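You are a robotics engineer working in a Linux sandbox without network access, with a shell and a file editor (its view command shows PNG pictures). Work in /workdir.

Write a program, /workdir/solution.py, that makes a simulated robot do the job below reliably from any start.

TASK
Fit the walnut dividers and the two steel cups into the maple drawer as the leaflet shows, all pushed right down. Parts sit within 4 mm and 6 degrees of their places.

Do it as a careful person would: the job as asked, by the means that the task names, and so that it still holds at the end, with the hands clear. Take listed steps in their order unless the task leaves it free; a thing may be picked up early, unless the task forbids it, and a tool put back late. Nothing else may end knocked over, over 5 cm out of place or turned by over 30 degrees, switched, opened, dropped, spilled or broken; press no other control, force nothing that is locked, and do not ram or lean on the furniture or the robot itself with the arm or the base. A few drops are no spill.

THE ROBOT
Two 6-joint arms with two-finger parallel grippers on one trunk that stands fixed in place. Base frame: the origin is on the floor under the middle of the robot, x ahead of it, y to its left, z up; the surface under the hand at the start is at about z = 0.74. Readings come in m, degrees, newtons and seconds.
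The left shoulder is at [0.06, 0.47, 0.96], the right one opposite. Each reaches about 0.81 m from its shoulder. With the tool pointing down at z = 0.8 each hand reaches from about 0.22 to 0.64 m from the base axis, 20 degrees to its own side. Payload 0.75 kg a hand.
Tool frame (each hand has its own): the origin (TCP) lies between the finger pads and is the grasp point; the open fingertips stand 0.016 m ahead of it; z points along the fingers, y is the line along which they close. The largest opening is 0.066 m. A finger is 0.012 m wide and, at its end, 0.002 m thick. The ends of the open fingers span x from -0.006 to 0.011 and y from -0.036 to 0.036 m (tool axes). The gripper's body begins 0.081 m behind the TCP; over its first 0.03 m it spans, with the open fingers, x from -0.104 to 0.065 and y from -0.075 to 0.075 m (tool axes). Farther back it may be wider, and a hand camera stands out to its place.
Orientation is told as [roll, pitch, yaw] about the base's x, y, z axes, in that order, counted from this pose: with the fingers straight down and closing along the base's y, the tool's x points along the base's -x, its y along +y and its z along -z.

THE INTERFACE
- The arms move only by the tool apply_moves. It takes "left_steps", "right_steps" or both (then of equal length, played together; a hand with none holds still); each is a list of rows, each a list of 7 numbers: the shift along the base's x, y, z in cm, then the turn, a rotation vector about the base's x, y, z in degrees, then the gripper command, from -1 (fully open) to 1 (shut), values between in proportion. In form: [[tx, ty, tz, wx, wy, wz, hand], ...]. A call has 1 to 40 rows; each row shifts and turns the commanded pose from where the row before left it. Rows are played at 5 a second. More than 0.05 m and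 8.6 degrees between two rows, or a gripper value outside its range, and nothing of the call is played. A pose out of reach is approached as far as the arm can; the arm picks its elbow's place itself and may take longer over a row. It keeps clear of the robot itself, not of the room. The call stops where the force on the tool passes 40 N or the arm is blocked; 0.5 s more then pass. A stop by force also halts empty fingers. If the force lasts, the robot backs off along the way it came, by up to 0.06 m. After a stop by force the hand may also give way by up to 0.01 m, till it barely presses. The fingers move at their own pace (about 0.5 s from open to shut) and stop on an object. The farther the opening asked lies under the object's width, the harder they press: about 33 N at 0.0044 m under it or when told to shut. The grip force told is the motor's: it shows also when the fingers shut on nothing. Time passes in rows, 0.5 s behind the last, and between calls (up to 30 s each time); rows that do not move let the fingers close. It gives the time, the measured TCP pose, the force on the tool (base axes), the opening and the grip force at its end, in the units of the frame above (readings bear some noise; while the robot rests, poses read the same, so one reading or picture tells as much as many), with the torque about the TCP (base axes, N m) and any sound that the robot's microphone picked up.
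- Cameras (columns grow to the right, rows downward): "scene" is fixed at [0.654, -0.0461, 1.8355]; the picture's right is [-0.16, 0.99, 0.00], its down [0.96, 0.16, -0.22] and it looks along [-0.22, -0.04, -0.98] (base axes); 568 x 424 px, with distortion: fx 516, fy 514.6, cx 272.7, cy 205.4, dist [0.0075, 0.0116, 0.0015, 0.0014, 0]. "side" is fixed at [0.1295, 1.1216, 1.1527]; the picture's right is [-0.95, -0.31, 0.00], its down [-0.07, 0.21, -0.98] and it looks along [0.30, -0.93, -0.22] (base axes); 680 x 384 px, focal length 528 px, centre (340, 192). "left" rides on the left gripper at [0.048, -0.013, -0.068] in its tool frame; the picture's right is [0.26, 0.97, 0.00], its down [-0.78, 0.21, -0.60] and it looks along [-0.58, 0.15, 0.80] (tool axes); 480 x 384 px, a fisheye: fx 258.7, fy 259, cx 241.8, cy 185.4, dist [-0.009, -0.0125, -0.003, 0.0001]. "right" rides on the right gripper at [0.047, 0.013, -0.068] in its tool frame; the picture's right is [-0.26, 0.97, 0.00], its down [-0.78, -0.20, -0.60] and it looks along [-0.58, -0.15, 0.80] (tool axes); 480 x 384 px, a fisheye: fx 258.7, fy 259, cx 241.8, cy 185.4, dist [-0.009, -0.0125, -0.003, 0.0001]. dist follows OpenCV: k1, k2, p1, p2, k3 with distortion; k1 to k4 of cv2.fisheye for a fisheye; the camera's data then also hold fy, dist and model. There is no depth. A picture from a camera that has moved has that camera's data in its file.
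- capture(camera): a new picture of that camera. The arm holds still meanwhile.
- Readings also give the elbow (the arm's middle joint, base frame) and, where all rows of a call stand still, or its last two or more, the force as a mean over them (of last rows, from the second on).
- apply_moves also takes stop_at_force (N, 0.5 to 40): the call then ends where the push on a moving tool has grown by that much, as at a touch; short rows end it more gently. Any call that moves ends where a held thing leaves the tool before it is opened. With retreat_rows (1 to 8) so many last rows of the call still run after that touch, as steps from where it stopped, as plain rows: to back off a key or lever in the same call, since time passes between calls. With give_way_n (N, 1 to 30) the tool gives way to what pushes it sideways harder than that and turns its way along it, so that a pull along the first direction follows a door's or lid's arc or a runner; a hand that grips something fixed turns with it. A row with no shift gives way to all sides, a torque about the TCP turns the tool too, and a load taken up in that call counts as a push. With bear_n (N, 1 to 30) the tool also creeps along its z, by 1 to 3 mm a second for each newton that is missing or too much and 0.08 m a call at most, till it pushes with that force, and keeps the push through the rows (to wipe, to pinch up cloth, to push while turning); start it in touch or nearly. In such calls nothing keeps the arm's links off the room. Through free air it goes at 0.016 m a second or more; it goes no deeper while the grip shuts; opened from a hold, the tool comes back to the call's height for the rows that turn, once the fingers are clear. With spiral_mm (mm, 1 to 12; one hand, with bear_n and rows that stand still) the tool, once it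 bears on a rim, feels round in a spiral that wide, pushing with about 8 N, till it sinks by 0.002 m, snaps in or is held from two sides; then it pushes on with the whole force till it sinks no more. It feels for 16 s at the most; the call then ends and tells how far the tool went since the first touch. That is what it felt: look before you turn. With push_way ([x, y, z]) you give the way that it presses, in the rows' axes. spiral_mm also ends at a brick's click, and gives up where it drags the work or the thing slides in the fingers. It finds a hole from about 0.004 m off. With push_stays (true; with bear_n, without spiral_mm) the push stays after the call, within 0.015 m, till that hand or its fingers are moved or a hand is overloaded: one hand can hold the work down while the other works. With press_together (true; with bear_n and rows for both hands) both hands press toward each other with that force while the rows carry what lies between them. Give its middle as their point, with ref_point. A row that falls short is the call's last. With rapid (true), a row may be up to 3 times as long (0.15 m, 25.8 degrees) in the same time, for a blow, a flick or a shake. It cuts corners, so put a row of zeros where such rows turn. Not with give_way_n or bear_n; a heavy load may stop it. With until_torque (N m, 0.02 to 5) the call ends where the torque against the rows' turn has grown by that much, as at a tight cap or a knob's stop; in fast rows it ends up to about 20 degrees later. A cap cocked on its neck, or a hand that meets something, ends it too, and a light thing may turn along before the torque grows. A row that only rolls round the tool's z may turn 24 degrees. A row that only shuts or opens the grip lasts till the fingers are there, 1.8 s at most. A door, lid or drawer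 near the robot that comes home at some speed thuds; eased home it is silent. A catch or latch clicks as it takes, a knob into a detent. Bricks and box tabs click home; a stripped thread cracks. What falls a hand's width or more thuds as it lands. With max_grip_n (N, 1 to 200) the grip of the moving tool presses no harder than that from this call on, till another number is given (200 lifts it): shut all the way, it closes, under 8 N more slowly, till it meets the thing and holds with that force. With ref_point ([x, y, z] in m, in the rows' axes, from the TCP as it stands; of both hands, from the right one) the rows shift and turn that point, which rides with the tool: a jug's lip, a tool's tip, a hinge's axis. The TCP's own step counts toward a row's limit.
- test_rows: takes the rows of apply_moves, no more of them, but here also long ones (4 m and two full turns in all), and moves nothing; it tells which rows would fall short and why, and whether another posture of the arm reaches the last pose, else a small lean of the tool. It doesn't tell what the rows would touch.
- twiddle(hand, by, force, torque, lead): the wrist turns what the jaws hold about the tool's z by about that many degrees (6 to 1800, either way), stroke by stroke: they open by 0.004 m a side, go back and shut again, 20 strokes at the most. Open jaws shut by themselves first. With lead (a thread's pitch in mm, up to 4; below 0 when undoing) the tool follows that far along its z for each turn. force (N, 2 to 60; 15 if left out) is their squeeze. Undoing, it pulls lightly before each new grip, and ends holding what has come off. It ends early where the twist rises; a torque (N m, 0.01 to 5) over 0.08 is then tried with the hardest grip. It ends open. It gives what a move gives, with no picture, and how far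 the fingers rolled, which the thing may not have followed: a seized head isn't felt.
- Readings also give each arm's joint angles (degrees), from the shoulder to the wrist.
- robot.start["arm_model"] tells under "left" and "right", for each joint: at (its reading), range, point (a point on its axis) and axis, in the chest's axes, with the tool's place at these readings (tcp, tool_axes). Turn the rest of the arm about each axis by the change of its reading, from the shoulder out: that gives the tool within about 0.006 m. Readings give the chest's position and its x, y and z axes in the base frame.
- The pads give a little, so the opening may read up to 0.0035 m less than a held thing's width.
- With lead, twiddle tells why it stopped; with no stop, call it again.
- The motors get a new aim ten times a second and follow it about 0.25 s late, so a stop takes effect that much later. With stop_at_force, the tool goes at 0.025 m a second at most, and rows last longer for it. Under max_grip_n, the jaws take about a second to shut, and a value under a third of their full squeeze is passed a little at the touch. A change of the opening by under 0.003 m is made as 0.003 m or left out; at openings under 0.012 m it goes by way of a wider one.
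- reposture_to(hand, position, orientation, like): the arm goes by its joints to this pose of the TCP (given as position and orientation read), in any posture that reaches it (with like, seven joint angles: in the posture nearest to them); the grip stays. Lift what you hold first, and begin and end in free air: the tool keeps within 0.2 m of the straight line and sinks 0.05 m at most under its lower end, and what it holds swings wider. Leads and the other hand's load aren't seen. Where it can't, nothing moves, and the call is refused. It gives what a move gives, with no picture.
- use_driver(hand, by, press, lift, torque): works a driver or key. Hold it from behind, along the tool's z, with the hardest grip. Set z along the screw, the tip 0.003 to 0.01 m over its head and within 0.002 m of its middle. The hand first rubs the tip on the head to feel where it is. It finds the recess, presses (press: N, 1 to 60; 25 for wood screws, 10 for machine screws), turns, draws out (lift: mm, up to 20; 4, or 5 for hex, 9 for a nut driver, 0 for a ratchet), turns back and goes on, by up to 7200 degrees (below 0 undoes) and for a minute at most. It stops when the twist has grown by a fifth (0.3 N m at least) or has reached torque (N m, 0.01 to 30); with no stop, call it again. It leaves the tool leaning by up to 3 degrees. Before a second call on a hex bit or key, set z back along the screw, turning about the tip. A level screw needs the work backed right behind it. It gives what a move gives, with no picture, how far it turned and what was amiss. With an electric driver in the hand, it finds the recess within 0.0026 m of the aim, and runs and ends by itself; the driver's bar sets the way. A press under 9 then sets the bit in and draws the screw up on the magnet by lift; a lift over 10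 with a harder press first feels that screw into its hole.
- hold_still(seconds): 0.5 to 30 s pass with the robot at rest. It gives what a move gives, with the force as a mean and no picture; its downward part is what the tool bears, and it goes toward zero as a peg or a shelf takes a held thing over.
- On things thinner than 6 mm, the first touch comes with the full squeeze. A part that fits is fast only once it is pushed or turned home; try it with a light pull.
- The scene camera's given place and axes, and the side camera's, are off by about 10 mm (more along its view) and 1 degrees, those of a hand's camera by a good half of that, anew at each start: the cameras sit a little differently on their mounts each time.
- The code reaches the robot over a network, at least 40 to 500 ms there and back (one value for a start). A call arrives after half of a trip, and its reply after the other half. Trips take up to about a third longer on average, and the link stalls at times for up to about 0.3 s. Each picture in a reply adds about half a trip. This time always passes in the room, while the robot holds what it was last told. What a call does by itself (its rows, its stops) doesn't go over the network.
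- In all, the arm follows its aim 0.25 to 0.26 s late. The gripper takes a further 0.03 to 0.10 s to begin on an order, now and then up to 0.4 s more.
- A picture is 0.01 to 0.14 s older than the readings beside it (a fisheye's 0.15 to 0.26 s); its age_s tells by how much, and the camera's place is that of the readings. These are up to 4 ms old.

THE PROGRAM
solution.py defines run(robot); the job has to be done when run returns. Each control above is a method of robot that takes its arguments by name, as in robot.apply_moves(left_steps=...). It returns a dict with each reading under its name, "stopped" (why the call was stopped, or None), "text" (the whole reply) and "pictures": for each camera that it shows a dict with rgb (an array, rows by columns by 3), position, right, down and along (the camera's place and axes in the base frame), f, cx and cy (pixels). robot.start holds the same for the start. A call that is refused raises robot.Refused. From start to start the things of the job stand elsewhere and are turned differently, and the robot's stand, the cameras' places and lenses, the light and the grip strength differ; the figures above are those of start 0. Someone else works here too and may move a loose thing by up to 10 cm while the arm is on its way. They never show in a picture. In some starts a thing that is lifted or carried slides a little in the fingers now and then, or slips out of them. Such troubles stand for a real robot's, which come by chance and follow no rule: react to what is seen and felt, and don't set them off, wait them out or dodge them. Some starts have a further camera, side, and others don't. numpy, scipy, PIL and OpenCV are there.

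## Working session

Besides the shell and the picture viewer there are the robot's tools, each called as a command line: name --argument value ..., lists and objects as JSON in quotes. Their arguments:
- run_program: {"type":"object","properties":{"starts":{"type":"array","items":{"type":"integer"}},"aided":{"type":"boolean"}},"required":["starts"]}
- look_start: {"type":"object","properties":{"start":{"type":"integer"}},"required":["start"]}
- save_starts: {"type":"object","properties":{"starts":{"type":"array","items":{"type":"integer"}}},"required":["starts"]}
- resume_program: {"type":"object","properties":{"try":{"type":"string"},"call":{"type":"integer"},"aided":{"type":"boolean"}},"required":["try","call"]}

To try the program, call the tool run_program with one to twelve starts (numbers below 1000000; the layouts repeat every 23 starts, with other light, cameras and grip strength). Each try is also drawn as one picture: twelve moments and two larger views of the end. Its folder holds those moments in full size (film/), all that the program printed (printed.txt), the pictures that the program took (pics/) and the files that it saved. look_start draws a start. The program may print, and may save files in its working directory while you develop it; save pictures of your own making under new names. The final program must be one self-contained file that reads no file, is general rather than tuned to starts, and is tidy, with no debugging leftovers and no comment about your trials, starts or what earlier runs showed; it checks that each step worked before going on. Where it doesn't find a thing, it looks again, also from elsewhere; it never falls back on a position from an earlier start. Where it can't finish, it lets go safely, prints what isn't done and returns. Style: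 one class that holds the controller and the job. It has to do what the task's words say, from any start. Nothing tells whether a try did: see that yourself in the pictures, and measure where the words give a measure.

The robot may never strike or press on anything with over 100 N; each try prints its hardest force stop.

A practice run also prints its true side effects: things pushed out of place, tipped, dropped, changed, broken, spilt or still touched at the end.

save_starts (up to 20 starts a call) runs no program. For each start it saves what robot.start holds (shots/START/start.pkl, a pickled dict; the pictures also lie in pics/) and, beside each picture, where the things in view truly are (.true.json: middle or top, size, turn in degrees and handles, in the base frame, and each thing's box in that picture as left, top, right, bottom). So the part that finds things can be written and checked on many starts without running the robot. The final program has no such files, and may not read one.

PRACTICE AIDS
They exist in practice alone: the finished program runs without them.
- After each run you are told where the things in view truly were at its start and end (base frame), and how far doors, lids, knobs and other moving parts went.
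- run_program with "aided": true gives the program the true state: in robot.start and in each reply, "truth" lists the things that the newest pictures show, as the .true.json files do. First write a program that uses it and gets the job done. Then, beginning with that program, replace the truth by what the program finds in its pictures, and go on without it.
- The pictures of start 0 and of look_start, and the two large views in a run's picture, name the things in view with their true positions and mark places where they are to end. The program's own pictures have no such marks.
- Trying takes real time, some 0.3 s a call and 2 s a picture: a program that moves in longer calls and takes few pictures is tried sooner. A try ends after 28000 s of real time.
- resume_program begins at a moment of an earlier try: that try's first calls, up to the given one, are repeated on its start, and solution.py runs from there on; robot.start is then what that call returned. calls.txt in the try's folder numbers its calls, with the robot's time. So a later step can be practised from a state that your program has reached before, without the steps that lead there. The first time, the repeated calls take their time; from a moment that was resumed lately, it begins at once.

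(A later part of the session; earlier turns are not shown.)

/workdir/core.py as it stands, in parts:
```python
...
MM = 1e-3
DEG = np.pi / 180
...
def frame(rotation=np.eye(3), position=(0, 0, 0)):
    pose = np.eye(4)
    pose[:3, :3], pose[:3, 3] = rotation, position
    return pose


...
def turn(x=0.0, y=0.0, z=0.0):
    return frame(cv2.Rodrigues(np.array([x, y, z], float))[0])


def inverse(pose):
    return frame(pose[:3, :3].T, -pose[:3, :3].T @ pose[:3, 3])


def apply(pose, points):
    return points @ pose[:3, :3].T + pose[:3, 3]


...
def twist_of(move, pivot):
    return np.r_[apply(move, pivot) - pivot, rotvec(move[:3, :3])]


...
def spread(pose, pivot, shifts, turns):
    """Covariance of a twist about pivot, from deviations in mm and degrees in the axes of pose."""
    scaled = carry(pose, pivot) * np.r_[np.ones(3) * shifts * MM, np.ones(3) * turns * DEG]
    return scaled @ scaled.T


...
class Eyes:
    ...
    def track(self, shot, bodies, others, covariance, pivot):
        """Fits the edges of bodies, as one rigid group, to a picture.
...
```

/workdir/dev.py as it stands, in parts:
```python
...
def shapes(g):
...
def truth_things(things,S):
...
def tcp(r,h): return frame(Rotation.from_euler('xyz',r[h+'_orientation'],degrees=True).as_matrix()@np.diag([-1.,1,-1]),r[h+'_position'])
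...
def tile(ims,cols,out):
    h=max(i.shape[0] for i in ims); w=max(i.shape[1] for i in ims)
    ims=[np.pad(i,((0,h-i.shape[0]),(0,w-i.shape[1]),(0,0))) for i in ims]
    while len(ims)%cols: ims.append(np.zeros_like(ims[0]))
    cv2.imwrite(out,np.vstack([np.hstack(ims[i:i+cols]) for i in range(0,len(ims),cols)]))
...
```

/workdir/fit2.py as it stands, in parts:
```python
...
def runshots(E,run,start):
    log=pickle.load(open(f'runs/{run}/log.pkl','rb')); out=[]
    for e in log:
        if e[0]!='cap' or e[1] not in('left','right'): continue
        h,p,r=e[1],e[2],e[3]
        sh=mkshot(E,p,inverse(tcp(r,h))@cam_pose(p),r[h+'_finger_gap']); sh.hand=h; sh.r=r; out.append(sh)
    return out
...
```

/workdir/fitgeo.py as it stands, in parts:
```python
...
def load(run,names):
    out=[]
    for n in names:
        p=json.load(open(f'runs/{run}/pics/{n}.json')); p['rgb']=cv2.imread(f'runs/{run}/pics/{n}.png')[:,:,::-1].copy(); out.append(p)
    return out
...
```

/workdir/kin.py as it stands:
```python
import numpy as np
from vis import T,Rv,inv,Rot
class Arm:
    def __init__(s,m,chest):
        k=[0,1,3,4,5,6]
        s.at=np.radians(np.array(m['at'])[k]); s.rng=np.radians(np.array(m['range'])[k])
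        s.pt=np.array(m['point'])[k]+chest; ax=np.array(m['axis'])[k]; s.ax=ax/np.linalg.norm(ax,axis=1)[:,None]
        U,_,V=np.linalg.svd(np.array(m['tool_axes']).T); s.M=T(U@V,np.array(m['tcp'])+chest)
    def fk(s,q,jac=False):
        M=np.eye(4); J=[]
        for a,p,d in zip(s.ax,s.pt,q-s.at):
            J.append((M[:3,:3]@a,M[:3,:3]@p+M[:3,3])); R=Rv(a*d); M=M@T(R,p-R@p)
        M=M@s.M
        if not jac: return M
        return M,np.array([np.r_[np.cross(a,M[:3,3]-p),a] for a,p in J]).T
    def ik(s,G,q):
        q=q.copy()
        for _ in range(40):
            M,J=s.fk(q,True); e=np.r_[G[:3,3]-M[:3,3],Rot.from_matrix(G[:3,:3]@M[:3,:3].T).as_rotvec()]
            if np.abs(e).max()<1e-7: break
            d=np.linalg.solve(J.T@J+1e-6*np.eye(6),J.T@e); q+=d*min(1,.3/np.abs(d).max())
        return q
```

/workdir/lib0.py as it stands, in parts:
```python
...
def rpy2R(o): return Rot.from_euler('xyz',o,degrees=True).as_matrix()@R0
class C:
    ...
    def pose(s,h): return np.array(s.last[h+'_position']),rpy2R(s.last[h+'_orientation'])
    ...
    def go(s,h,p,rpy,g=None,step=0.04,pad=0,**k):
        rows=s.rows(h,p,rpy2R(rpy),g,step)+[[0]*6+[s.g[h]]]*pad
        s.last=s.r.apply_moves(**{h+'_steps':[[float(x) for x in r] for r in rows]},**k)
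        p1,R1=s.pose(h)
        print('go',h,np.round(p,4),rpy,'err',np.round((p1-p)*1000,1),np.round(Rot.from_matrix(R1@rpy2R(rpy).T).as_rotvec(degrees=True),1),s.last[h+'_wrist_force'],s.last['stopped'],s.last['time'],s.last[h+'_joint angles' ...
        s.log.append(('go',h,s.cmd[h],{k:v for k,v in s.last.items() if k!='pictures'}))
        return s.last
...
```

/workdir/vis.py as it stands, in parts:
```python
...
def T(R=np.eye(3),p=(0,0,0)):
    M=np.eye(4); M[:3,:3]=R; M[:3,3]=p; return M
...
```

```bash
cd /workdir && head -8 runs/006_start8/printed.txt | cut -c1-400; cat > anA.py <<'EOF'
from dev import *
from fit2 import runshots
g,_=pickle.load(open('tmp/geo2.pkl','rb'))
E=Eyes(); E.geo=g; S=shapes(g)
tr=truth_things(json.load(open('shots/8/pics/000_scene.true.json'))['things'],S)
from kin import Arm
A=Arm(pickle.load(open('shots/8/start.pkl','rb'))['arm_model']['right'],np.array([0,0,.96]))
for run in('006_start8','006_start31'):
    out=pickle.load(open(f'runs/{run}/out.pkl','rb')); q0=out[-3][1]
    for j in range(6):
        rows=[o for o in out if o[0]!='pic' and o[0][0]==j]
        print(j,'cmd ',' '.join('%5.2f'%np.degrees(o[1]-q0)[j] for o in rows)); print('  meas',' '.join('%5.2f'%np.degrees(o[2]-q0)[j] for o in rows))
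    for o in out[-8:]: print(o[0],np.round(np.degrees(o[2]-o[1]),2))
    shots=runshots(E,run,8); ref=None
    for k,sh in enumerate(shots):
        piv=tcp(sh.r,'right')[:3,3]; read=sh.pose.copy()
        if ref is not None: sh.pose=ref@sh.pose
        for _ in range(2):
            res=E.track(sh,tr[:1],tr[1:],spread(sh.pose,sh.pose[:3,3],8,2.5) if ref is None else spread(read,piv,2,.8),piv); sh.pose=inverse(res.move)@sh.pose
        err=sh.pose@inverse(read)
        if ref is None: ref=err; print('ref',np.round(twist_of(err,piv)/np.r_[MM,MM,MM,DEG,DEG,DEG],2))
        q=A.ik(tcp(sh.r,'right'),q0); M,J=A.fk(q,True); tw=twist_of(err@inverse(ref),piv)
        print(k//4,'%.2f'%res.share,'tw',np.round(tw/np.r_[MM,MM,MM,DEG,DEG,DEG],2),'dq',np.round(np.degrees(np.linalg.solve(J,tw)),2))
EOF
python anA.py
```

```text
go left [0.33 0.3  1.04] [0, 0, 0] err [ 1.  -3.  -0.5] [0.1 0.4 0.1] [2.5, -1.4, 1.6] None 1.3 [32.4, -6.7, 0.0, 101.7, 0.2, 85.5, 32.5] 0.066
every row is in reach
go right [ 0.42  -0.085  0.93 ] [0, 14, -90] err [-1.4 -1.2  4.6] [-1.   0.2  0.4] [-0.7, -0.6, 1.2] None 4.9 [43.3, 29.7, 0.0, 72.2, 10.4, 69.6, 129.9] 0.066
go right [ 0.42  -0.085  0.9  ] [0, 14, -90] err [-1.2 -1.1  4.4] [-0.8  0.1  0.1] [0.0, 0.9, 1.3] None 6.1 [43.2, 31.2, 0.0, 75.6, 10.8, 64.5, 129.1] 0.066
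time: 6.1
left_position: [0.3306, 0.2976, 1.0388]
left_orientation: [0.1, 0.4, 0.1]
left_wrist_force: [2.1, -1.6, 0.8]
0 cmd   0.40  0.80  0.70  0.60  0.50  0.40  0.20  0.00 -0.20 -0.40 -0.80 -0.70 -0.60 -0.50 -0.40 -0.20  0.00
  meas  0.32  0.89  0.90  0.90  0.85  0.83  0.51  0.33  0.23 -0.07 -0.49 -0.49 -0.49 -0.49 -0.43 -0.16  0.07
1 cmd   1.20  2.40  2.10  1.80  1.50  1.20  0.60  0.00 -0.60 -1.20 -2.40 -2.10 -1.80 -1.50 -1.20 -0.60  0.00
  meas  0.79  2.23  2.27  2.29  2.17  2.17  2.16  1.52  0.86  0.77 -0.88 -0.97 -1.00 -1.00 -1.03 -0.81 -0.32
2 cmd   1.20  2.40  2.10  1.80  1.50  1.20  0.60  0.00 -0.60 -1.20 -2.40 -2.10 -1.80 -1.50 -1.20 -0.60  0.00
  meas  0.66  1.54  1.77  1.82  1.75  1.29  0.59  0.03 -0.78 -1.04 -2.12 -2.11 -2.17 -2.09 -1.88 -1.49 -0.54
3 cmd   0.80  1.60  1.40  1.20  1.00  0.80  0.40  0.00 -0.40 -0.80 -1.60 -1.40 -1.20 -1.00 -0.80 -0.40  0.00
  meas -0.05  0.77  0.75  0.66  0.75  0.28 -0.00 -0.52 -1.06 -1.47 -1.98 -1.99 -2.01 -1.71 -1.63 -1.33 -1.12
4 cmd   0.80  1.60  1.40  1.20  1.00  0.80  0.40  0.00 -0.40 -0.80 -1.60 -1.40 -1.20 -1.00 -0.80 -0.40  0.00
  meas  1.97  2.20  2.36  2.49  2.49  2.05  1.82  1.67  0.62  0.55 -0.13 -0.10 -0.09 -0.09  0.79  0.80  1.49
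5 cmd   0.80  1.60  1.40  1.20  1.00  0.80  0.40  0.00 -0.40 -0.80 -1.60 -1.40 -1.20 -1.00 -0.80 -0.40  0.00
  meas  1.39  1.71  1.66  1.67  1.73  1.45  1.01  0.75  0.41 -0.01 -1.11 -1.11 -0.72 -0.65 -0.65 -0.19  0.12
('hold', 0) [ 0.16  0.39 -0.66 -0.7   1.59  0.13]
('hold', 1) [ 0.16  0.41 -0.72 -0.7   1.63  0.13]
('hold', 2) [ 0.15  0.43 -0.74 -0.7   1.64  0.13]
('rep', 0) [ 0.11  0.39  0.08 -0.18  0.08  0.01]
('rep', 1) [ 0.06  0.41  0.29 -0.1  -0.07 -0.02]
('rep', 2) [ 0.09  0.44  0.27 -0.19 -0.02  0.05]
('all', 1) [-0.14  0.31  0.78 -0.33 -0.08 -0.42]
('all', -1) [ 0.03  2.2  -0.25 -0.03  0.11  0.4 ]
ref [-2.13 -4.82  0.24 -0.22  1.35 -1.11]
0 0.96 tw [ 0. -0.  0.  0.  0.  0.] dq [-0. -0. -0. -0.  0. -0.]
0 0.99 tw [ 0.16  0.14 -0.12 -0.04  0.05 -0.04] dq [ 0.    0.08 -0.13 -0.01  0.1   0.06]
0 0.97 tw [ 0.16  0.47  0.42 -0.1   0.07  0.02] dq [ 0.04  0.14 -0.34 -0.06  0.31  0.1 ]
0 0.97 tw [ 0.17  0.41  0.2  -0.05  0.01 -0.01] dq [ 0.03  0.09 -0.21 -0.05  0.15  0.09]
1 0.97 tw [-0.05  0.36  0.39  0.01 -0.33 -0.03] dq [ 0.12 -0.15  0.18 -0.23 -0.31  0.17]
1 0.96 tw [ 0.41  0.19  0.02 -0.03  0.07 -0.04] dq [-0.02  0.12 -0.23  0.01  0.17  0.05]
1 0.99 tw [ 0.06  0.4  -0.17 -0.06  0.05  0.01] dq [ 0.03  0.12 -0.18 -0.02  0.13  0.06]
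1 0.96 tw [ 0.19  0.49  0.19 -0.06  0.09  0.02] dq [ 0.02  0.15 -0.31 -0.    0.26  0.04]
2 0.97 tw [ 0.37  0.11  0.19 -0.05  0.02 -0.01] dq [-0.01  0.08 -0.19 -0.04  0.15  0.04]
2 0.98 tw [ 0.21  0.2   0.2  -0.08  0.05 -0.01] dq [ 0.01  0.1  -0.23 -0.05  0.21  0.07]
2 0.97 tw [-0.27  0.44  0.21 -0.03 -0.02  0.01] dq [ 0.07  0.01 -0.07 -0.06  0.05  0.09]
2 0.96 tw [ 0.2   0.4   0.24 -0.06  0.03 -0.01] dq [ 0.03  0.11 -0.24 -0.05  0.19  0.09]
3 0.98 tw [-0.07  0.46  0.03 -0.04  0.05  0.02] dq [ 0.04  0.1  -0.18 -0.02  0.14  0.06]
3 0.97 tw [ 0.4   0.28  0.11 -0.06  0.04  0.  ] dq [ 0.    0.13 -0.26 -0.04  0.2   0.05]
3 0.96 tw [ 0.34  0.43  0.1  -0.06  0.04 -0.04] dq [ 0.02  0.14 -0.27 -0.04  0.19  0.1 ]
3 0.97 tw [ 0.32  0.4   0.23 -0.06  0.04 -0.  ] dq [ 0.01  0.13 -0.28 -0.03  0.21  0.06]
4 0.97 tw [ 0.2   0.06 -0.19 -0.06  0.06  0.  ] dq [-0.01  0.11 -0.16 -0.01  0.14  0.01]
4 0.98 tw [ 0.47  0.41  0.26 -0.07  0.09 -0.02] dq [-0.    0.18 -0.37 -0.02  0.3   0.07]
4 0.96 tw [ 0.19  0.52 -0.18 -0.02  0.04 -0.01] dq [ 0.02  0.14 -0.2  -0.    0.1   0.05]
4 0.98 tw [ 0.11  0.58  0.12 -0.1   0.03  0.  ] dq [ 0.06  0.14 -0.28 -0.09  0.21  0.13]
5 0.96 tw [ 0.24  0.52  0.36 -0.07  0.06  0.  ] dq [ 0.03  0.14 -0.33 -0.03  0.27  0.08]
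5 0.96 tw [ 0.04  0.32  0.07 -0.03  0.05  0.  ] dq [ 0.02  0.09 -0.16  0.    0.14  0.04]
5 0.98 tw [ 0.12  0.29  0.09 -0.03  0.06  0.  ] dq [ 0.01  0.09 -0.18  0.01  0.15  0.03]
5 0.97 tw [ 0.31  0.41  0.08 -0.06  0.04 -0.01] dq [ 0.02  0.14 -0.27 -0.04  0.19  0.07]
0 cmd   0.40  0.80  0.70  0.60  0.50  0.40  0.20  0.00 -0.20 -0.40 -0.80 -0.70 -0.60 -0.50 -0.40 -0.20  0.00
  meas  0.25  0.90  0.88  0.83  0.76  0.73  0.46  0.40  0.06 -0.14 -0.61 -0.61 -0.61 -0.60 -0.47 -0.32 -0.14
1 cmd   1.20  2.40  2.10  1.80  1.50  1.20  0.60  0.00 -0.60 -1.20 -2.40 -2.10 -1.80 -1.50 -1.20 -0.60  0.00
  meas  1.21  2.42  2.42  2.41  2.48  2.49  2.38  1.77  1.15  0.74 -0.43 -0.45 -0.52 -0.54 -0.55 -0.54 -0.04
2 cmd   1.20  2.40  2.10  1.80  1.50  1.20  0.60  0.00 -0.60 -1.20 -2.40 -2.10 -1.80 -1.50 -1.20 -0.60  0.00
  meas  0.03  1.62  1.58  1.31  1.26  0.79  0.30 -0.98 -1.13 -1.51 -3.14 -3.31 -3.09 -2.48 -2.36 -1.66 -0.99
3 cmd   0.80  1.60  1.40  1.20  1.00  0.80  0.40  0.00 -0.40 -0.80 -1.60 -1.40 -1.20 -1.00 -0.80 -0.40  0.00
  meas -0.22  0.77  0.88  0.87  0.54  0.55 -0.08 -0.36 -0.59 -1.08 -2.03 -2.03 -2.03 -1.58 -1.58 -1.21 -0.75
4 cmd   0.80  1.60  1.40  1.20  1.00  0.80  0.40  0.00 -0.40 -0.80 -1.60 -1.40 -1.20 -1.00 -0.80 -0.40  0.00
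  meas  2.00  2.68  2.72  2.72  1.84  1.82  1.76  1.21  0.76  0.53 -0.45 -0.11 -0.10  0.17  0.19  0.39  1.05
5 cmd   0.80  1.60  1.40  1.20  1.00  0.80  0.40  0.00 -0.40 -0.80 -1.60 -1.40 -1.20 -1.00 -0.80 -0.40  0.00
  meas  0.93  1.40  1.78  1.93  1.44  1.37  0.89  0.88  0.38 -0.21 -1.25 -1.19 -0.85 -0.84 -0.32  0.03  0.61
('hold', 0) [ 0.13  0.63 -0.71 -0.69  1.38  0.66]
('hold', 1) [ 0.15  0.63 -0.78 -0.7   1.44  0.69]
('hold', 2) [ 0.19  0.62 -0.78 -0.78  1.37  0.76]
('rep', 0) [ 0.05  0.66  0.16 -0.12  0.1  -0.03]
('rep', 1) [ 0.04  0.58  0.39 -0.1  -0.21  0.02]
('rep', 2) [ 0.08  0.68  0.23 -0.13 -0.02  0.07]
('all', 1) [ 0.11  0.31  0.89 -0.36 -0.12 -0.08]
('all', -1) [-0.    1.67  0.54  0.08  0.13  0.47]
ref [-4.02 -2.71 -2.24 -0.29  1.08 -1.47]
0 0.92 tw [-0.  0. -0.  0.  0.  0.] dq [ 0.  0.  0. -0. -0.  0.]
0 0.90 tw [ 0.18  0.07  0.11 -0.02  0.01  0.03] dq [-0.01  0.05 -0.1  -0.01  0.08 -0.02]
0 0.90 tw [ 0.56  0.8   0.34 -0.08  0.04  0.03] dq [ 0.04  0.23 -0.47 -0.07  0.32  0.09]
0 0.88 tw [0.56 0.31 0.27 0.02 0.04 0.03] dq [-0.04  0.12 -0.26  0.05  0.17 -0.05]
1 0.95 tw [ 0.87  0.22  0.53  0.05 -0.07  0.05] dq [-0.05  0.07 -0.22 -0.01  0.08 -0.08]
1 0.93 tw [ 0.7   0.11  0.07  0.05 -0.09 -0.  ] dq [-0.04  0.05 -0.09 -0.02 -0.04 -0.04]
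1 0.88 tw [ 0.52  0.25  0.12 -0.04  0.04  0.01] dq [-0.02  0.14 -0.27 -0.01  0.19  0.01]
1 0.89 tw [0.47 0.32 0.12 0.   0.04 0.02] dq [-0.02  0.13 -0.24  0.03  0.15 -0.02]
2 0.95 tw [ 0.49  0.07  0.41  0.01 -0.21  0.02] dq [ 0.02 -0.06  0.01 -0.14 -0.13  0.02]
2 0.90 tw [ 0.37  0.03  0.04 -0.02  0.09  0.03] dq [-0.05  0.11 -0.2   0.05  0.18 -0.05]
2 0.89 tw [0.   0.42 0.08 0.04 0.03 0.01] dq [ 0.01  0.05 -0.1   0.05  0.04 -0.  ]
2 0.89 tw [0.81 0.46 0.74 0.07 0.03 0.03] dq [-0.06  0.12 -0.35  0.07  0.22 -0.07]
3 0.90 tw [ 0.35  0.17  0.03  0.02 -0.01  0.04] dq [-0.02  0.07 -0.12  0.01  0.05 -0.05]
3 0.90 tw [ 0.55  0.2   0.17 -0.01  0.09  0.01] dq [-0.05  0.15 -0.29  0.05  0.22 -0.03]
3 0.90 tw [ 0.67  0.54 -0.18 -0.12 -0.06 -0.01] dq [ 0.04  0.2  -0.33 -0.16  0.15  0.13]
3 0.89 tw [0.33 0.2  0.12 0.02 0.05 0.01] dq [-0.03  0.09 -0.17  0.05  0.12 -0.04]
4 0.90 tw [ 0.12 -0.05  0.21 -0.03 -0.25  0.03] dq [ 0.06 -0.11  0.14 -0.19 -0.21  0.05]
4 0.90 tw [ 0.62  0.15  0.07 -0.    0.04  0.02] dq [-0.05  0.13 -0.23  0.02  0.15 -0.05]
4 0.90 tw [ 0.53  0.5  -0.03  0.04  0.03 -0.  ] dq [-0.02  0.14 -0.24  0.05  0.09 -0.01]
4 0.90 tw [ 0.57  0.43  0.04 -0.08  0.03  0.03] dq [ 0.    0.19 -0.34 -0.06  0.23  0.03]
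5 0.88 tw [ 0.91  0.53  0.16  0.03 -0.05  0.34] dq [-0.04  0.2  -0.37  0.04  0.18 -0.37]
5 0.91 tw [ 0.75  0.35  0.16 -0.02  0.05  0.02] dq [-0.04  0.18 -0.35  0.01  0.23 -0.02]
5 0.89 tw [ 0.25 -0.03  0.19 -0.02  0.09  0.04] dq [-0.04  0.08 -0.17  0.05  0.19 -0.06]
5 0.90 tw [ 0.52  0.42  0.2  -0.04 -0.04  0.02] dq [ 0.01  0.12 -0.25 -0.07  0.12  0.03]
```

```bash
cd /workdir && cat > anA2.py <<'EOF'
from dev import *
np.set_printoptions(linewidth=200,suppress=True)
out=pickle.load(open(f'runs/006_start8/out.pkl','rb')); q0=out[-3][1]; tp=0
for o in out:
    if o[0]=='pic': print('   pic'); continue
    if o[0][0] in(0,1,5,4): print('%-12s'%str(o[0]),'dt %.1f'%(o[3]['time']-tp),'lag',' '.join('%5.2f'%x for x in np.degrees(o[2]-o[1])),'F',o[3]['right_wrist_force'],o[3]['right_position'])
    tp=o[3]['time']
import json; print(json.load(open(sorted(__import__('glob').glob('runs/006_start8/pics/*.json'))[5])))
EOF
python anA2.py
```

```text
(0, 0.5)     dt 7.1 lag -0.08 -0.22 -0.26 -0.62  1.10  0.47 F [1.2, 0.4, 1.1] [0.4172, -0.0858, 0.9025]
(0, 1)       dt 1.0 lag  0.09 -0.15 -0.21 -0.69  0.90  0.55 F [1.7, 1.4, 1.2] [0.4138, -0.0822, 0.9017]
   pic
(0, 0.875)   dt 1.3 lag  0.20 -0.16 -0.16 -0.69  0.86  0.55 F [0.8, 0.5, 0.9] [0.4137, -0.0822, 0.9015]
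(0, 0.75)    dt 1.0 lag  0.30 -0.17 -0.10 -0.68  0.81  0.54 F [0.2, -0.1, 0.2] [0.4136, -0.0823, 0.9013]
(0, 0.625)   dt 0.9 lag  0.35 -0.14 -0.13 -0.66  0.84  0.39 F [0.2, 0.0, 0.3] [0.4139, -0.0825, 0.9012]
(0, 0.5)     dt 1.0 lag  0.43 -0.18 -0.02 -0.67  0.76  0.46 F [-0.6, -0.9, 0.1] [0.4139, -0.0828, 0.901]
(0, 0.25)    dt 1.0 lag  0.31 -0.10 -0.29 -0.66  1.44  0.47 F [-1.9, -1.6, -1.1] [0.4151, -0.0854, 0.9014]
(0, 0)       dt 1.1 lag  0.33  0.10 -0.53 -0.68  1.62  0.50 F [-2.6, -2.4, -1.3] [0.4166, -0.0863, 0.9008]
   pic
(0, -0.25)   dt 1.4 lag  0.43  0.14 -0.68 -0.70  1.71  0.63 F [-0.8, -1.4, 0.5] [0.4176, -0.0867, 0.9012]
(0, -0.5)    dt 1.0 lag  0.33  0.17 -0.76 -0.71  1.76  0.65 F [-1.4, -0.2, 0.2] [0.4197, -0.0884, 0.9014]
(0, -1)      dt 0.9 lag  0.31  0.12 -0.65 -0.69  1.56  0.61 F [0.2, -0.3, -0.3] [0.4226, -0.0909, 0.9013]
   pic
(0, -0.875)  dt 1.4 lag  0.21  0.12 -0.60 -0.68  1.52  0.59 F [0.1, 0.2, 1.0] [0.4226, -0.091, 0.9011]
(0, -0.75)   dt 1.0 lag  0.11  0.11 -0.57 -0.68  1.49  0.59 F [-0.7, -0.2, 0.8] [0.4225, -0.091, 0.901]
(0, -0.625)  dt 1.0 lag  0.01  0.12 -0.56 -0.68  1.48  0.59 F [-2.1, -1.0, 0.8] [0.4225, -0.091, 0.9009]
(0, -0.5)    dt 0.9 lag -0.03  0.17 -0.64 -0.67  1.50  0.54 F [0.6, 0.9, 0.5] [0.4223, -0.0905, 0.9008]
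(0, -0.25)   dt 1.0 lag  0.04  0.14 -0.56 -0.68  1.45  0.61 F [-0.4, -0.1, 0.8] [0.4204, -0.0889, 0.9007]
(0, 0)       dt 1.0 lag  0.07  0.20 -0.66 -0.77  1.54  0.69 F [0.1, 0.0, 0.0] [0.4191, -0.0876, 0.9006]
   pic
(1, 0.5)     dt 1.3 lag  0.10 -0.41 -0.41 -0.78  1.26  0.68 F [0.8, 0.1, 1.5] [0.4183, -0.0881, 0.894]
(1, 1)       dt 1.1 lag  0.04 -0.17 -0.48 -0.59  1.26  0.53 F [-1.0, -1.4, 0.4] [0.4173, -0.089, 0.8814]
   pic
(1, 0.875)   dt 1.3 lag  0.07  0.17 -0.53 -0.68  1.32  0.61 F [-0.4, 1.9, 0.6] [0.4172, -0.089, 0.8812]
(1, 0.75)    dt 1.0 lag  0.07  0.49 -0.55 -0.70  1.43  0.71 F [0.5, 0.1, -0.1] [0.417, -0.0893, 0.881]
(1, 0.625)   dt 1.0 lag  0.07  0.67 -0.38 -0.67  1.44  0.39 F [0.8, 0.0, -0.1] [0.4164, -0.0897, 0.8812]
(1, 0.5)     dt 1.0 lag  0.06  0.97 -0.39 -0.52  1.45  0.42 F [1.0, 0.5, -0.7] [0.4162, -0.0894, 0.8814]
(1, 0.25)    dt 0.9 lag  0.09  1.56 -0.42 -0.60  1.41  0.49 F [2.2, 1.5, -1.7] [0.4164, -0.0892, 0.8816]
(1, 0)       dt 1.0 lag  0.08  1.52 -0.41 -0.49  1.42  0.42 F [2.1, 1.7, -1.2] [0.4168, -0.0885, 0.8874]
   pic
(1, -0.25)   dt 1.5 lag  0.11  1.46 -0.44 -0.68  1.33  0.45 F [1.2, 1.4, -1.2] [0.4179, -0.0879, 0.8935]
(1, -0.5)    dt 1.1 lag  0.10  1.97 -0.73 -0.64  1.79  0.49 F [1.0, 0.3, -1.9] [0.4178, -0.0878, 0.8958]
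(1, -1)      dt 1.0 lag  0.12  1.52 -0.69 -0.66  1.30  0.48 F [3.4, 3.0, -0.1] [0.4201, -0.0857, 0.9109]
   pic
(1, -0.875)  dt 1.6 lag  0.10  1.13 -0.36 -0.62  1.08  0.31 F [1.2, 2.0, -0.1] [0.4196, -0.0863, 0.91]
(1, -0.75)   dt 1.0 lag  0.11  0.80 -0.39 -0.67  1.40  0.45 F [1.3, 0.5, -0.7] [0.4189, -0.0869, 0.9102]
(1, -0.625)  dt 0.9 lag  0.08  0.50 -0.39 -0.57  1.20  0.38 F [-0.1, 0.9, 0.5] [0.4194, -0.0864, 0.9104]
(1, -0.5)    dt 1.0 lag  0.10  0.17 -0.36 -0.66  1.26  0.44 F [-1.4, -0.8, -0.3] [0.4192, -0.0867, 0.9104]
(1, -0.25)   dt 0.9 lag  0.11 -0.21 -0.38 -0.59  1.28  0.38 F [-1.3, -1.0, 0.0] [0.4189, -0.0866, 0.9085]
(1, 0)       dt 1.0 lag  0.04 -0.32 -0.52 -0.51  1.16  0.32 F [0.7, 1.1, 1.7] [0.4197, -0.0864, 0.905]
   pic
   pic
   pic
   pic
   pic
   pic
   pic
   pic
   pic
(4, 0.5)     dt 1.4 lag  0.19  0.21 -0.50 -0.65  1.17  0.54 F [-0.2, -1.1, -0.3] [0.4163, -0.088, 0.8995]
(4, 1)       dt 1.1 lag  0.16  0.18 -0.35 -0.61  0.60  0.57 F [0.4, 0.1, 0.3] [0.4153, -0.0891, 0.8989]
   pic
(4, 0.875)   dt 1.3 lag  0.17  0.24 -0.43 -0.63  0.96  0.59 F [0.1, 0.6, 0.4] [0.4151, -0.0892, 0.8987]
(4, 0.75)    dt 1.1 lag  0.16  0.21 -0.39 -0.65  1.29  0.59 F [-1.4, -0.5, -0.9] [0.4147, -0.0897, 0.8987]
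(4, 0.625)   dt 1.0 lag  0.16  0.21 -0.39 -0.65  1.49  0.59 F [-0.6, -0.3, 0.3] [0.4147, -0.0897, 0.8987]
(4, 0.5)     dt 0.9 lag  0.15  0.18 -0.35 -0.60  1.25  0.55 F [1.4, 0.5, 0.9] [0.4157, -0.0888, 0.8989]
(4, 0.25)    dt 1.0 lag  0.16  0.27 -0.41 -0.64  1.42  0.47 F [0.3, 0.6, 1.0] [0.4165, -0.0882, 0.8985]
(4, 0)       dt 1.0 lag  0.15  0.25 -0.37 -0.62  1.67  0.45 F [-1.3, -0.5, -0.1] [0.4168, -0.088, 0.8986]
   pic
(4, -0.25)   dt 1.5 lag  0.16  0.23 -0.22 -0.58  1.02  0.42 F [-0.2, 0.2, 0.0] [0.419, -0.0861, 0.8985]
(4, -0.5)    dt 1.0 lag  0.17  0.23 -0.23 -0.65  1.35  0.46 F [-0.1, 0.2, 0.0] [0.4193, -0.086, 0.8985]
(4, -1)      dt 0.9 lag  0.16  0.27 -0.29 -0.71  1.47  0.39 F [0.8, -0.5, 0.4] [0.4215, -0.0846, 0.8988]
   pic
(4, -0.875)  dt 1.4 lag  0.16  0.29 -0.34 -0.72  1.30  0.39 F [-0.2, -0.8, -0.4] [0.4216, -0.0845, 0.8989]
(4, -0.75)   dt 1.0 lag  0.15  0.29 -0.33 -0.70  1.11  0.27 F [-0.2, -0.2, 0.4] [0.4216, -0.0846, 0.8988]
(4, -0.625)  dt 1.0 lag  0.15  0.29 -0.33 -0.70  0.91  0.27 F [0.0, -0.2, 1.1] [0.4216, -0.0846, 0.8988]
(4, -0.5)    dt 0.9 lag  0.15  0.24 -0.44 -0.64  1.59  0.28 F [-1.8, -1.1, 0.5] [0.4195, -0.0859, 0.8995]
(4, -0.25)   dt 1.0 lag  0.14  0.25 -0.46 -0.64  1.20  0.27 F [0.6, -1.4, 0.3] [0.4196, -0.0859, 0.8995]
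(4, 0)       dt 1.0 lag  0.17  0.22 -0.43 -0.72  1.49  0.34 F [-2.1, -2.5, -0.6] [0.4176, -0.0875, 0.8992]
   pic
(5, 0.5)     dt 1.3 lag  0.19  0.25 -0.48 -0.87  1.33  0.59 F [-0.7, -0.1, 0.3] [0.4184, -0.0873, 0.8992]
(5, 1)       dt 1.0 lag  0.16  0.21 -0.39 -0.78  1.37  0.11 F [-1.0, -1.5, 0.2] [0.418, -0.0876, 0.8991]
   pic
(5, 0.875)   dt 1.3 lag  0.13  0.25 -0.48 -0.71  1.50  0.26 F [-0.3, -0.7, -0.4] [0.418, -0.0876, 0.8992]
(5, 0.75)    dt 1.0 lag  0.14  0.27 -0.51 -0.71  1.51  0.47 F [-1.9, -1.3, -0.4] [0.418, -0.0875, 0.8992]
(5, 0.625)   dt 0.9 lag  0.17  0.27 -0.53 -0.77  1.16  0.73 F [0.7, 1.1, 0.6] [0.4189, -0.0866, 0.8994]
(5, 0.5)     dt 1.0 lag  0.18  0.26 -0.49 -0.79  1.11  0.65 F [1.2, 0.4, 1.2] [0.4189, -0.0866, 0.8993]
(5, 0.25)    dt 1.0 lag  0.16  0.29 -0.52 -0.73  1.18  0.61 F [1.3, 0.2, 0.7] [0.4188, -0.0867, 0.8992]
(5, 0)       dt 1.0 lag  0.18  0.30 -0.53 -0.77  1.30  0.75 F [1.3, 0.6, 0.2] [0.4185, -0.0869, 0.8991]
   pic
(5, -0.25)   dt 1.4 lag  0.14  0.29 -0.53 -0.74  1.51  0.81 F [-1.5, -2.5, -0.3] [0.4181, -0.0875, 0.8991]
(5, -0.5)    dt 1.0 lag  0.17  0.33 -0.60 -0.81  1.47  0.79 F [-0.8, 0.4, 1.0] [0.4184, -0.0872, 0.8991]
(5, -1)      dt 1.0 lag  0.14  0.32 -0.54 -0.62  1.33  0.49 F [1.5, 1.1, 0.3] [0.4184, -0.0868, 0.8991]
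   pic
(5, -0.875)  dt 1.3 lag  0.14  0.32 -0.53 -0.61  1.31  0.29 F [1.1, 0.5, 0.9] [0.4184, -0.0868, 0.899]
(5, -0.75)   dt 1.0 lag  0.13  0.29 -0.44 -0.67  1.18  0.48 F [0.1, -0.3, 0.1] [0.4186, -0.087, 0.8988]
(5, -0.625)  dt 1.0 lag  0.15  0.32 -0.50 -0.76  1.27  0.35 F [0.5, -0.7, 0.9] [0.4186, -0.0871, 0.8988]
(5, -0.5)    dt 0.9 lag  0.15  0.32 -0.50 -0.76  1.27  0.15 F [0.5, -0.3, -0.1] [0.4186, -0.0871, 0.8988]
(5, -0.25)   dt 1.0 lag  0.12  0.32 -0.48 -0.76  1.25  0.21 F [-0.3, -0.4, 0.4] [0.4188, -0.0873, 0.8987]
(5, 0)       dt 1.0 lag  0.16  0.33 -0.52 -0.69  1.51  0.12 F [-1.3, -1.1, 0.0] [0.4178, -0.0873, 0.8987]
   pic
{'position': [0.4291, -0.0547, 0.9774], 'right': [0.9678, -0.243, -0.0664], 'down': [-0.1951, -0.8896, 0.413], 'along': [-0.1594, -0.3868, -0.9083], 'f': 258.7, 'cx': 241.8, 'cy': 185.4, 'fy': 259.0, 'dist': [-0.009, -0.0125, -0.003, 0.0001], 'model': 'fisheye', 'age_s': 0.177}
```

```bash
cd /workdir
python - <<'EOF'
import sys; sys.path.insert(0,'/workdir')
from dev import *
from kin import Arm
np.set_printoptions(linewidth=200,suppress=True,precision=4)
for s in range(23):
    st=pickle.load(open(f'shots/{s}/start.pkl','rb')); p=st['pictures']['scene']
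    th=json.load(open(f'shots/{s}/pics/000_scene.true.json'))['things']
    lf=[t for t in th if t['name']=='drawer leaflet']; d=[t for t in th if t['name']=='maple drawer'][0]
    print(s,np.round(p['position'],2),np.round(p['along'],2),round(p['f']),p['rgb'].shape[:2],'side' in st['pictures'] and np.round(st['pictures']['side']['position'],2),lf and (lf[0]['centre'][:2],lf[0]['yaw'],lf[0]['size']),d['centre'][:2],d['yaw'])
for h in('left','right'):
    m=st['arm_model'][h]; A=Arm(m,np.array([0,0,.96])); print(m['range'])
    M=np.eye(4)
    for a,p,d in zip(A.ax,A.pt,-A.at):
        print(M[:3,:3]@a,apply(M,p)); R=turn(*(a*d))[:3,:3]; M=M@frame(R,p-R@p)
    print(M@A.M)
print([k for k in st])
EOF
```

```text
0 [ 0.65 -0.05  1.84] [-0.22 -0.04 -0.98] 516 (424, 568) [0.13 1.12 1.15] [] [0.466, -0.067] -89.0
1 [ 0.53 -0.08  1.84] [-0.11  0.14 -0.98] 408 (424, 568) [0.12 0.89 1.24] ([0.751, 0.036], -87.0, [0.42, 0.193, 0.265]) [0.437, 0.091] -88.0
2 [ 0.68 -0.19  1.81] [-0.27  0.12 -0.96] 486 (424, 568) [ 0.14 -0.85  1.22] [] [0.486, -0.037] -87.0
3 [0.71 0.03 1.8 ] [-0.28 -0.08 -0.96] 505 (424, 568) [0.2  0.76 1.27] [] [0.501, 0.003] -91.0
4 [ 0.19 -0.18  1.77] [ 0.23  0.23 -0.95] 454 (424, 568) [0.05 0.75 1.21] ([0.759, -0.104], -95.0, [0.42, 0.193, 0.265]) [0.473, 0.059] -90.0
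5 [ 0.48 -0.06  1.81] [-0.13  0.08 -0.99] 457 (424, 568) [-0.05  0.76  1.21] [] [0.389, 0.06] -92.0
6 [ 0.17 -0.2   1.77] [ 0.23  0.22 -0.95] 510 (424, 568) [ 0.18 -0.77  1.28] ([0.706, 0.083], -89.0, [0.42, 0.193, 0.265]) [0.423, 0.043] 93.0
7 [ 0.45 -0.29  1.82] [-0.09  0.22 -0.97] 386 (424, 568) [ 0.14 -0.88  1.14] ([0.676, -0.029], -90.0, [0.42, 0.193, 0.265]) [0.417, 0.009] -92.0
8 [ 0.6  -0.15  1.81] [-0.25  0.11 -0.96] 504 (424, 568) [ 0.13 -0.81  1.25] ([0.714, -0.02], -90.0, [0.42, 0.193, 0.265]) [0.459, 0.001] -88.0
9 [ 0.23 -0.29  1.77] [ 0.18  0.27 -0.95] 423 (424, 568) [0.03 0.68 1.3 ] ([0.741, -0.005], -89.0, [0.42, 0.193, 0.265]) [0.445, -0.007] -84.0
10 [0.13 0.08 1.98] [ 0.27  0.04 -0.96] 400 (424, 568) [-0.05  1.02  1.2 ] [] [0.443, -0.062] -96.0
11 [0.64 0.04 1.83] [-0.23 -0.03 -0.97] 545 (424, 568) [0.05 0.76 1.29] ([0.746, 0.008], -91.0, [0.42, 0.193, 0.265]) [0.469, 0.048] 98.0
12 [ 0.24 -0.06  1.78] [ 0.21  0.17 -0.96] 487 (424, 568) [0.32 1.24 1.3 ] [] [0.485, 0.102] -82.0
13 [0.29 0.18 1.81] [ 0.19 -0.09 -0.98] 508 (424, 568) [0.25 0.83 1.25] [] [0.537, 0.034] -86.0
14 [ 0.66 -0.03  1.81] [-0.29  0.03 -0.96] 534 (424, 568) [0.02 0.71 1.3 ] ([0.707, -0.036], -88.0, [0.42, 0.193, 0.265]) [0.422, 0.0] -86.0
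15 [0.58 0.05 1.83] [-0.15 -0.03 -0.99] 536 (424, 568) [0.11 0.79 1.28] [] [0.476, 0.033] -93.0
16 [ 0.17 -0.17  1.76] [ 0.28  0.22 -0.93] 515 (424, 568) [0.07 0.78 1.18] [] [0.444, 0.035] -88.0
17 [ 0.6  -0.1   1.82] [-0.19 -0.02 -0.98] 513 (424, 568) [ 0.15 -0.95  1.19] ([0.713, -0.103], -91.0, [0.42, 0.193, 0.265]) [0.442, -0.094] -86.0
18 [ 0.14 -0.2   1.79] [ 0.22  0.14 -0.97] 519 (424, 568) [0.05 1.09 1.31] ([0.718, -0.088], -91.0, [0.42, 0.193, 0.265]) [0.387, -0.042] -92.0
19 [ 0.16 -0.18  1.76] [ 0.3   0.11 -0.95] 501 (424, 568) [0.23 0.67 1.27] [] [0.448, -0.059] -85.0
20 [0.41 0.08 2.2 ] [-0.04 -0.08 -1.  ] 545 (424, 568) [0.19 0.85 1.13] ([0.706, -0.013], -89.0, [0.42, 0.193, 0.265]) [0.413, 0.0] -87.0
21 [ 0.32 -0.19  1.83] [ 0.04  0.08 -1.  ] 391 (424, 568) [0.16 0.74 1.16] ([0.716, -0.076], -88.0, [0.42, 0.193, 0.265]) [0.413, -0.061] 86.0
22 [0.55 0.06 1.84] [-0.04 -0.12 -0.99] 374 (424, 568) [ 0.03 -0.74  1.23] [] [0.517, -0.044] 1.0
[[-175.0, 175.0], [-104.0, 70.0], [0.0, 0.0], [2.0, 178.0], [-175.0, 175.0], [-105.0, 126.0], [-175.0, 175.0]]
[ 0.  0. -1.] [0.06  0.47  0.912]
[-0.  1.  0.] [0.06 0.47 0.96]
[-0.  1. -0.] [0.1196 0.47   1.26  ]
[ 0. -0. -1.] [0.1196 0.47   1.46  ]
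[-0.0001  1.      0.    ] [0.1195 0.47   1.5599]
[ 0. -0. -1.] [0.1195 0.4701 1.6647]
[[ 1.      0.0007 -0.0008  0.1194]
 [-0.0007  1.     -0.      0.47  ]
 [ 0.0008  0.      1.      1.7598]
 [ 0.      0.      0.      1.    ]]
[[-175.0, 175.0], [-104.0, 70.0], [0.0, 0.0], [2.0, 178.0], [-175.0, 175.0], [-105.0, 126.0], [-175.0, 175.0]]
[0. 0. 1.] [ 0.06  -0.47   0.912]
[0.0001 1.     0.    ] [ 0.06 -0.47  0.96]
[0.0001 1.     0.    ] [ 0.1196 -0.47    1.26  ]
[0.0001 0.     1.    ] [ 0.1196 -0.47    1.46  ]
[0.0001 1.     0.    ] [ 0.1196 -0.47    1.56  ]
[ 0.     -0.0001  1.    ] [ 0.1196 -0.47    1.6647]
[[ 1.     -0.0006 -0.0008  0.1196]
 [ 0.0006  1.     -0.0001 -0.47  ]
 [ 0.0008  0.0001  1.      1.7597]
 [ 0.      0.      0.      1.    ]]
['stopped', 'text', 'time', 'left_position', 'left_orientation', 'left_wrist_force', 'left_moment', 'left_finger_gap', 'left_gripper_force', 'left_joint angles', 'left_elbow', 'right_position', 'right_orientation', 'right_wrist_force', 'right_moment', 'right_finger_gap', 'right_gripper_force', 'right_joint angles', 'right_elbow', 'chest position', 'chest axes', 'pictures', 'arm_model']
```

```bash
cd /workdir && cat > expB.py <<'EOF'
def run(robot):
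    import time
    c=C(robot); h='right'
    A=Arm(robot.start['arm_model'][h],np.array([0,0,.96]))
    c.go('left',[0.33,0.3,1.04],[0,0,0])
    P=np.array([0.42,-0.085,0.88]); R=rpy2R([0,14,-90])
    c.last=robot.reposture_to(hand=h,position=P.tolist(),orientation=[0,14,-90]); c.cmd[h]=(P,R)
    q0=A.ik(T(R,P),np.radians(np.array(c.last[h+'_joint angles'])[[0,1,3,4,5,6]]))
    W=np.radians([.15,.9,.4,.22,.38,.3]); out=[]; rnd=np.random.default_rng(1)
    def play(qs):
        rows=[]
        for q in qs:
            M=A.fk(q); rows+=c.rows(h,M[:3,3],M[:3,:3])
        c.last=robot.apply_moves(right_steps=[[float(x) for x in r] for r in rows])
        p,Rm=c.pose(h); return A.ik(T(Rm,p),q0)
    qup=A.ik(T(R,P+[0,0,.008]),q0)
    t0=time.time()
    for k in range(10):
        for name in('ff','d2','d2big','d4','d4short','down','downd2','downd4'):
            if name.startswith('down'):
                qa=play([qup+W*a for a in np.linspace(2,0,12)*np.tile([1,1,-1,-1],3)])
                line=qup+(q0-qup)*np.linspace(0,1,13)[1:,None]
                if name=='down': qb=play(line[3::4]+W*np.sign(q0-qup)*(np.abs(q0-qup)>np.radians(.1)))
                if name=='downd2': qb=play(np.vstack([line+W*2*np.tile([1,-1],6)[:,None],q0]))
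                if name=='downd4': qb=play(np.vstack([line+W*1.2*np.tile([1,1,-1,-1],3)[:,None],q0]))
                out.append((name,qa-qup,qb-q0)); continue
            qa=play([q0+W*rnd.choice([-1,1],6)*rnd.uniform(1.5,3,6)])
            if name=='ff': qb=play([q0+W*np.sign(q0+np.radians([.1,.65,.2,-.15,0,0])-qa)])
            if name=='d2': qb=play([q0+W*a for a in np.linspace(3,0,12)*np.tile([1,-1],6)])
            if name=='d2big': qb=play([q0+W*a for a in np.linspace(5,0,16)*np.tile([1,-1],8)])
            if name=='d4': qb=play([q0+W*a for a in np.r_[np.linspace(1.8,.6,20)*np.tile([1,1,-1,-1],5),0]])
            if name=='d4short': qb=play([q0+W*a for a in np.r_[np.linspace(1.5,.7,8)*np.tile([1,1,-1,-1],2),0]])
            out.append((name,qa-q0,qb-q0))
    print('real',time.time()-t0)
    J=A.fk(q0,True)[1]; np.set_printoptions(precision=2,suppress=True,linewidth=200)
    for name in dict.fromkeys(o[0] for o in out):
        e=np.array([o[2] for o in out if o[0]==name])
        print('%-8s'%name,'mean',np.degrees(e.mean(0)),'sd',np.degrees(e.std(0)),'tcp sd',(e@J.T).std(0)*[1e3,1e3,1e3,57,57,57])
    pickle.dump(out,open('out.pkl','wb'))
EOF
(cat lib0.py; sed -n '1,9p' vis.py; sed '1,2d' kin.py; cat expB.py) > solution.py; python -c "import solution"
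```

```text
(no output)
```

run_program --starts '[8]'

```text
start 8: the program ran to its end; ended at 457 s after 162 calls; force stops 0; side effects: none; picture: runs/007_start8/film.png
truly, at the start (base frame, m): maple drawer middle [0.459, 0.001, 0.79], turned -88.0 degrees; long divider middle [0.424, -0.248, 0.771], turned -6.0 degrees; notched cross divider middle [0.412, -0.353, 0.771], turned -6.0 degrees; medium divider middle [0.441, 0.241, 0.771], turned 8.0 degrees; short divider middle [0.317, 0.225, 0.771], turned 8.0 degrees; square steel cup middle [0.563, 0.313, 0.776], turned -48.0 degrees; long divider middle [0.418, -0.3, 0.771], turned -6.0 degrees; notched cross divider middle [0.406, -0.406, 0.771], turned -6.0 degrees; medium divider middle [0.434, 0.296, 0.771], turned 8.0 degrees; short divider middle [0.31, 0.279, 0.771], turned 8.0 degrees; square steel cup middle [0.474, 0.381, 0.776], turned 67.0 degrees; short divider rest middle [0.383, 0.261, 0.749], turned -82.0 degrees; long divider rest middle [0.415, -0.327, 0.749], turned -96.0 degrees; drawer leaflet middle [0.714, -0.02, 0.873], turned -90.0 degrees
truly, at the end (base frame, m): maple drawer middle [0.459, 0.001, 0.79], turned -88.0 degrees; long divider middle [0.424, -0.248, 0.771], turned -6.0 degrees; notched cross divider middle [0.412, -0.353, 0.771], turned -6.0 degrees; medium divider middle [0.441, 0.241, 0.771], turned 8.0 degrees; short divider middle [0.317, 0.225, 0.771], turned 8.0 degrees; square steel cup middle [0.563, 0.313, 0.776], turned -48.0 degrees; long divider middle [0.418, -0.3, 0.771], turned -6.0 degrees; notched cross divider middle [0.406, -0.406, 0.771], turned -6.0 degrees; medium divider middle [0.434, 0.296, 0.771],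 turned 8.0 degrees; short divider middle [0.31, 0.279, 0.771], turned 8.0 degrees; square steel cup middle [0.474, 0.381, 0.776], turned 67.0 degrees; long divider rest middle [0.415, -0.327, 0.749], turned -96.0 degrees; drawer leaflet middle [0.714, -0.02, 0.873], turned -90.0 degrees; short divider rest middle [0.383, 0.261, 0.749], turned -82.0 degrees
go left [0.33 0.3  1.04] [0, 0, 0] err [ 0.9 -2.8 -0.6] [0.1 0.4 0.2] [2.4, -1.3, 1.5] None 1.3 [32.4, -6.8, 0.0, 101.7, 0.2, 85.4, 32.5] 0.066
real 267.23387598991394
ff       mean [-0.04  0.96  0.74 -0.09  0.14 -0.11] sd [0.08 0.27 0.47 0.09 0.23 0.22] tcp sd [1.9  1.36 1.41 0.21 0.29 0.21]
d2       mean [-0.18  1.    0.98 -0.15  0.14 -0.22] sd [0.14 0.25 0.38 0.06 0.23 0.22] tcp sd [0.61 1.8  1.68 0.18 0.21 0.09]
d2big    mean [-0.16  0.83  0.94 -0.15  0.22 -0.2 ] sd [0.11 0.2  0.29 0.07 0.13 0.19] tcp sd [0.87 1.36 1.17 0.14 0.17 0.09]
d4       mean [-0.11  0.91  0.96 -0.18 -0.04 -0.15] sd [0.12 0.17 0.41 0.09 0.14 0.23] tcp sd [0.71 1.79 0.96 0.14 0.15 0.11]
d4short  mean [-0.11  0.9   0.95 -0.22 -0.04 -0.22] sd [0.13 0.16 0.29 0.03 0.17 0.27] tcp sd [0.62 1.87 1.66 0.22 0.19 0.17]
down     mean [-0.17  0.99  0.95 -0.05 -0.05 -0.37] sd [0.11 0.24 0.5  0.09 0.27 0.29] tcp sd [0.94 1.7  0.84 0.1  0.12 0.19]
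downd2   mean [-0.28  0.63  0.8  -0.19 -0.01 -0.35] sd [0.18 0.16 0.41 0.07 0.23 0.33] tcp sd [0.97 2.07 1.15 0.14 0.15 0.17]
downd4   mean [-0.22  0.74  0.95 -0.22 -0.13 -0.33] sd [0.13 0.24 0.33 0.08 0.17 0.23] tcp sd [0.86 1.61 1.31 0.15 0.13 0.12]
```

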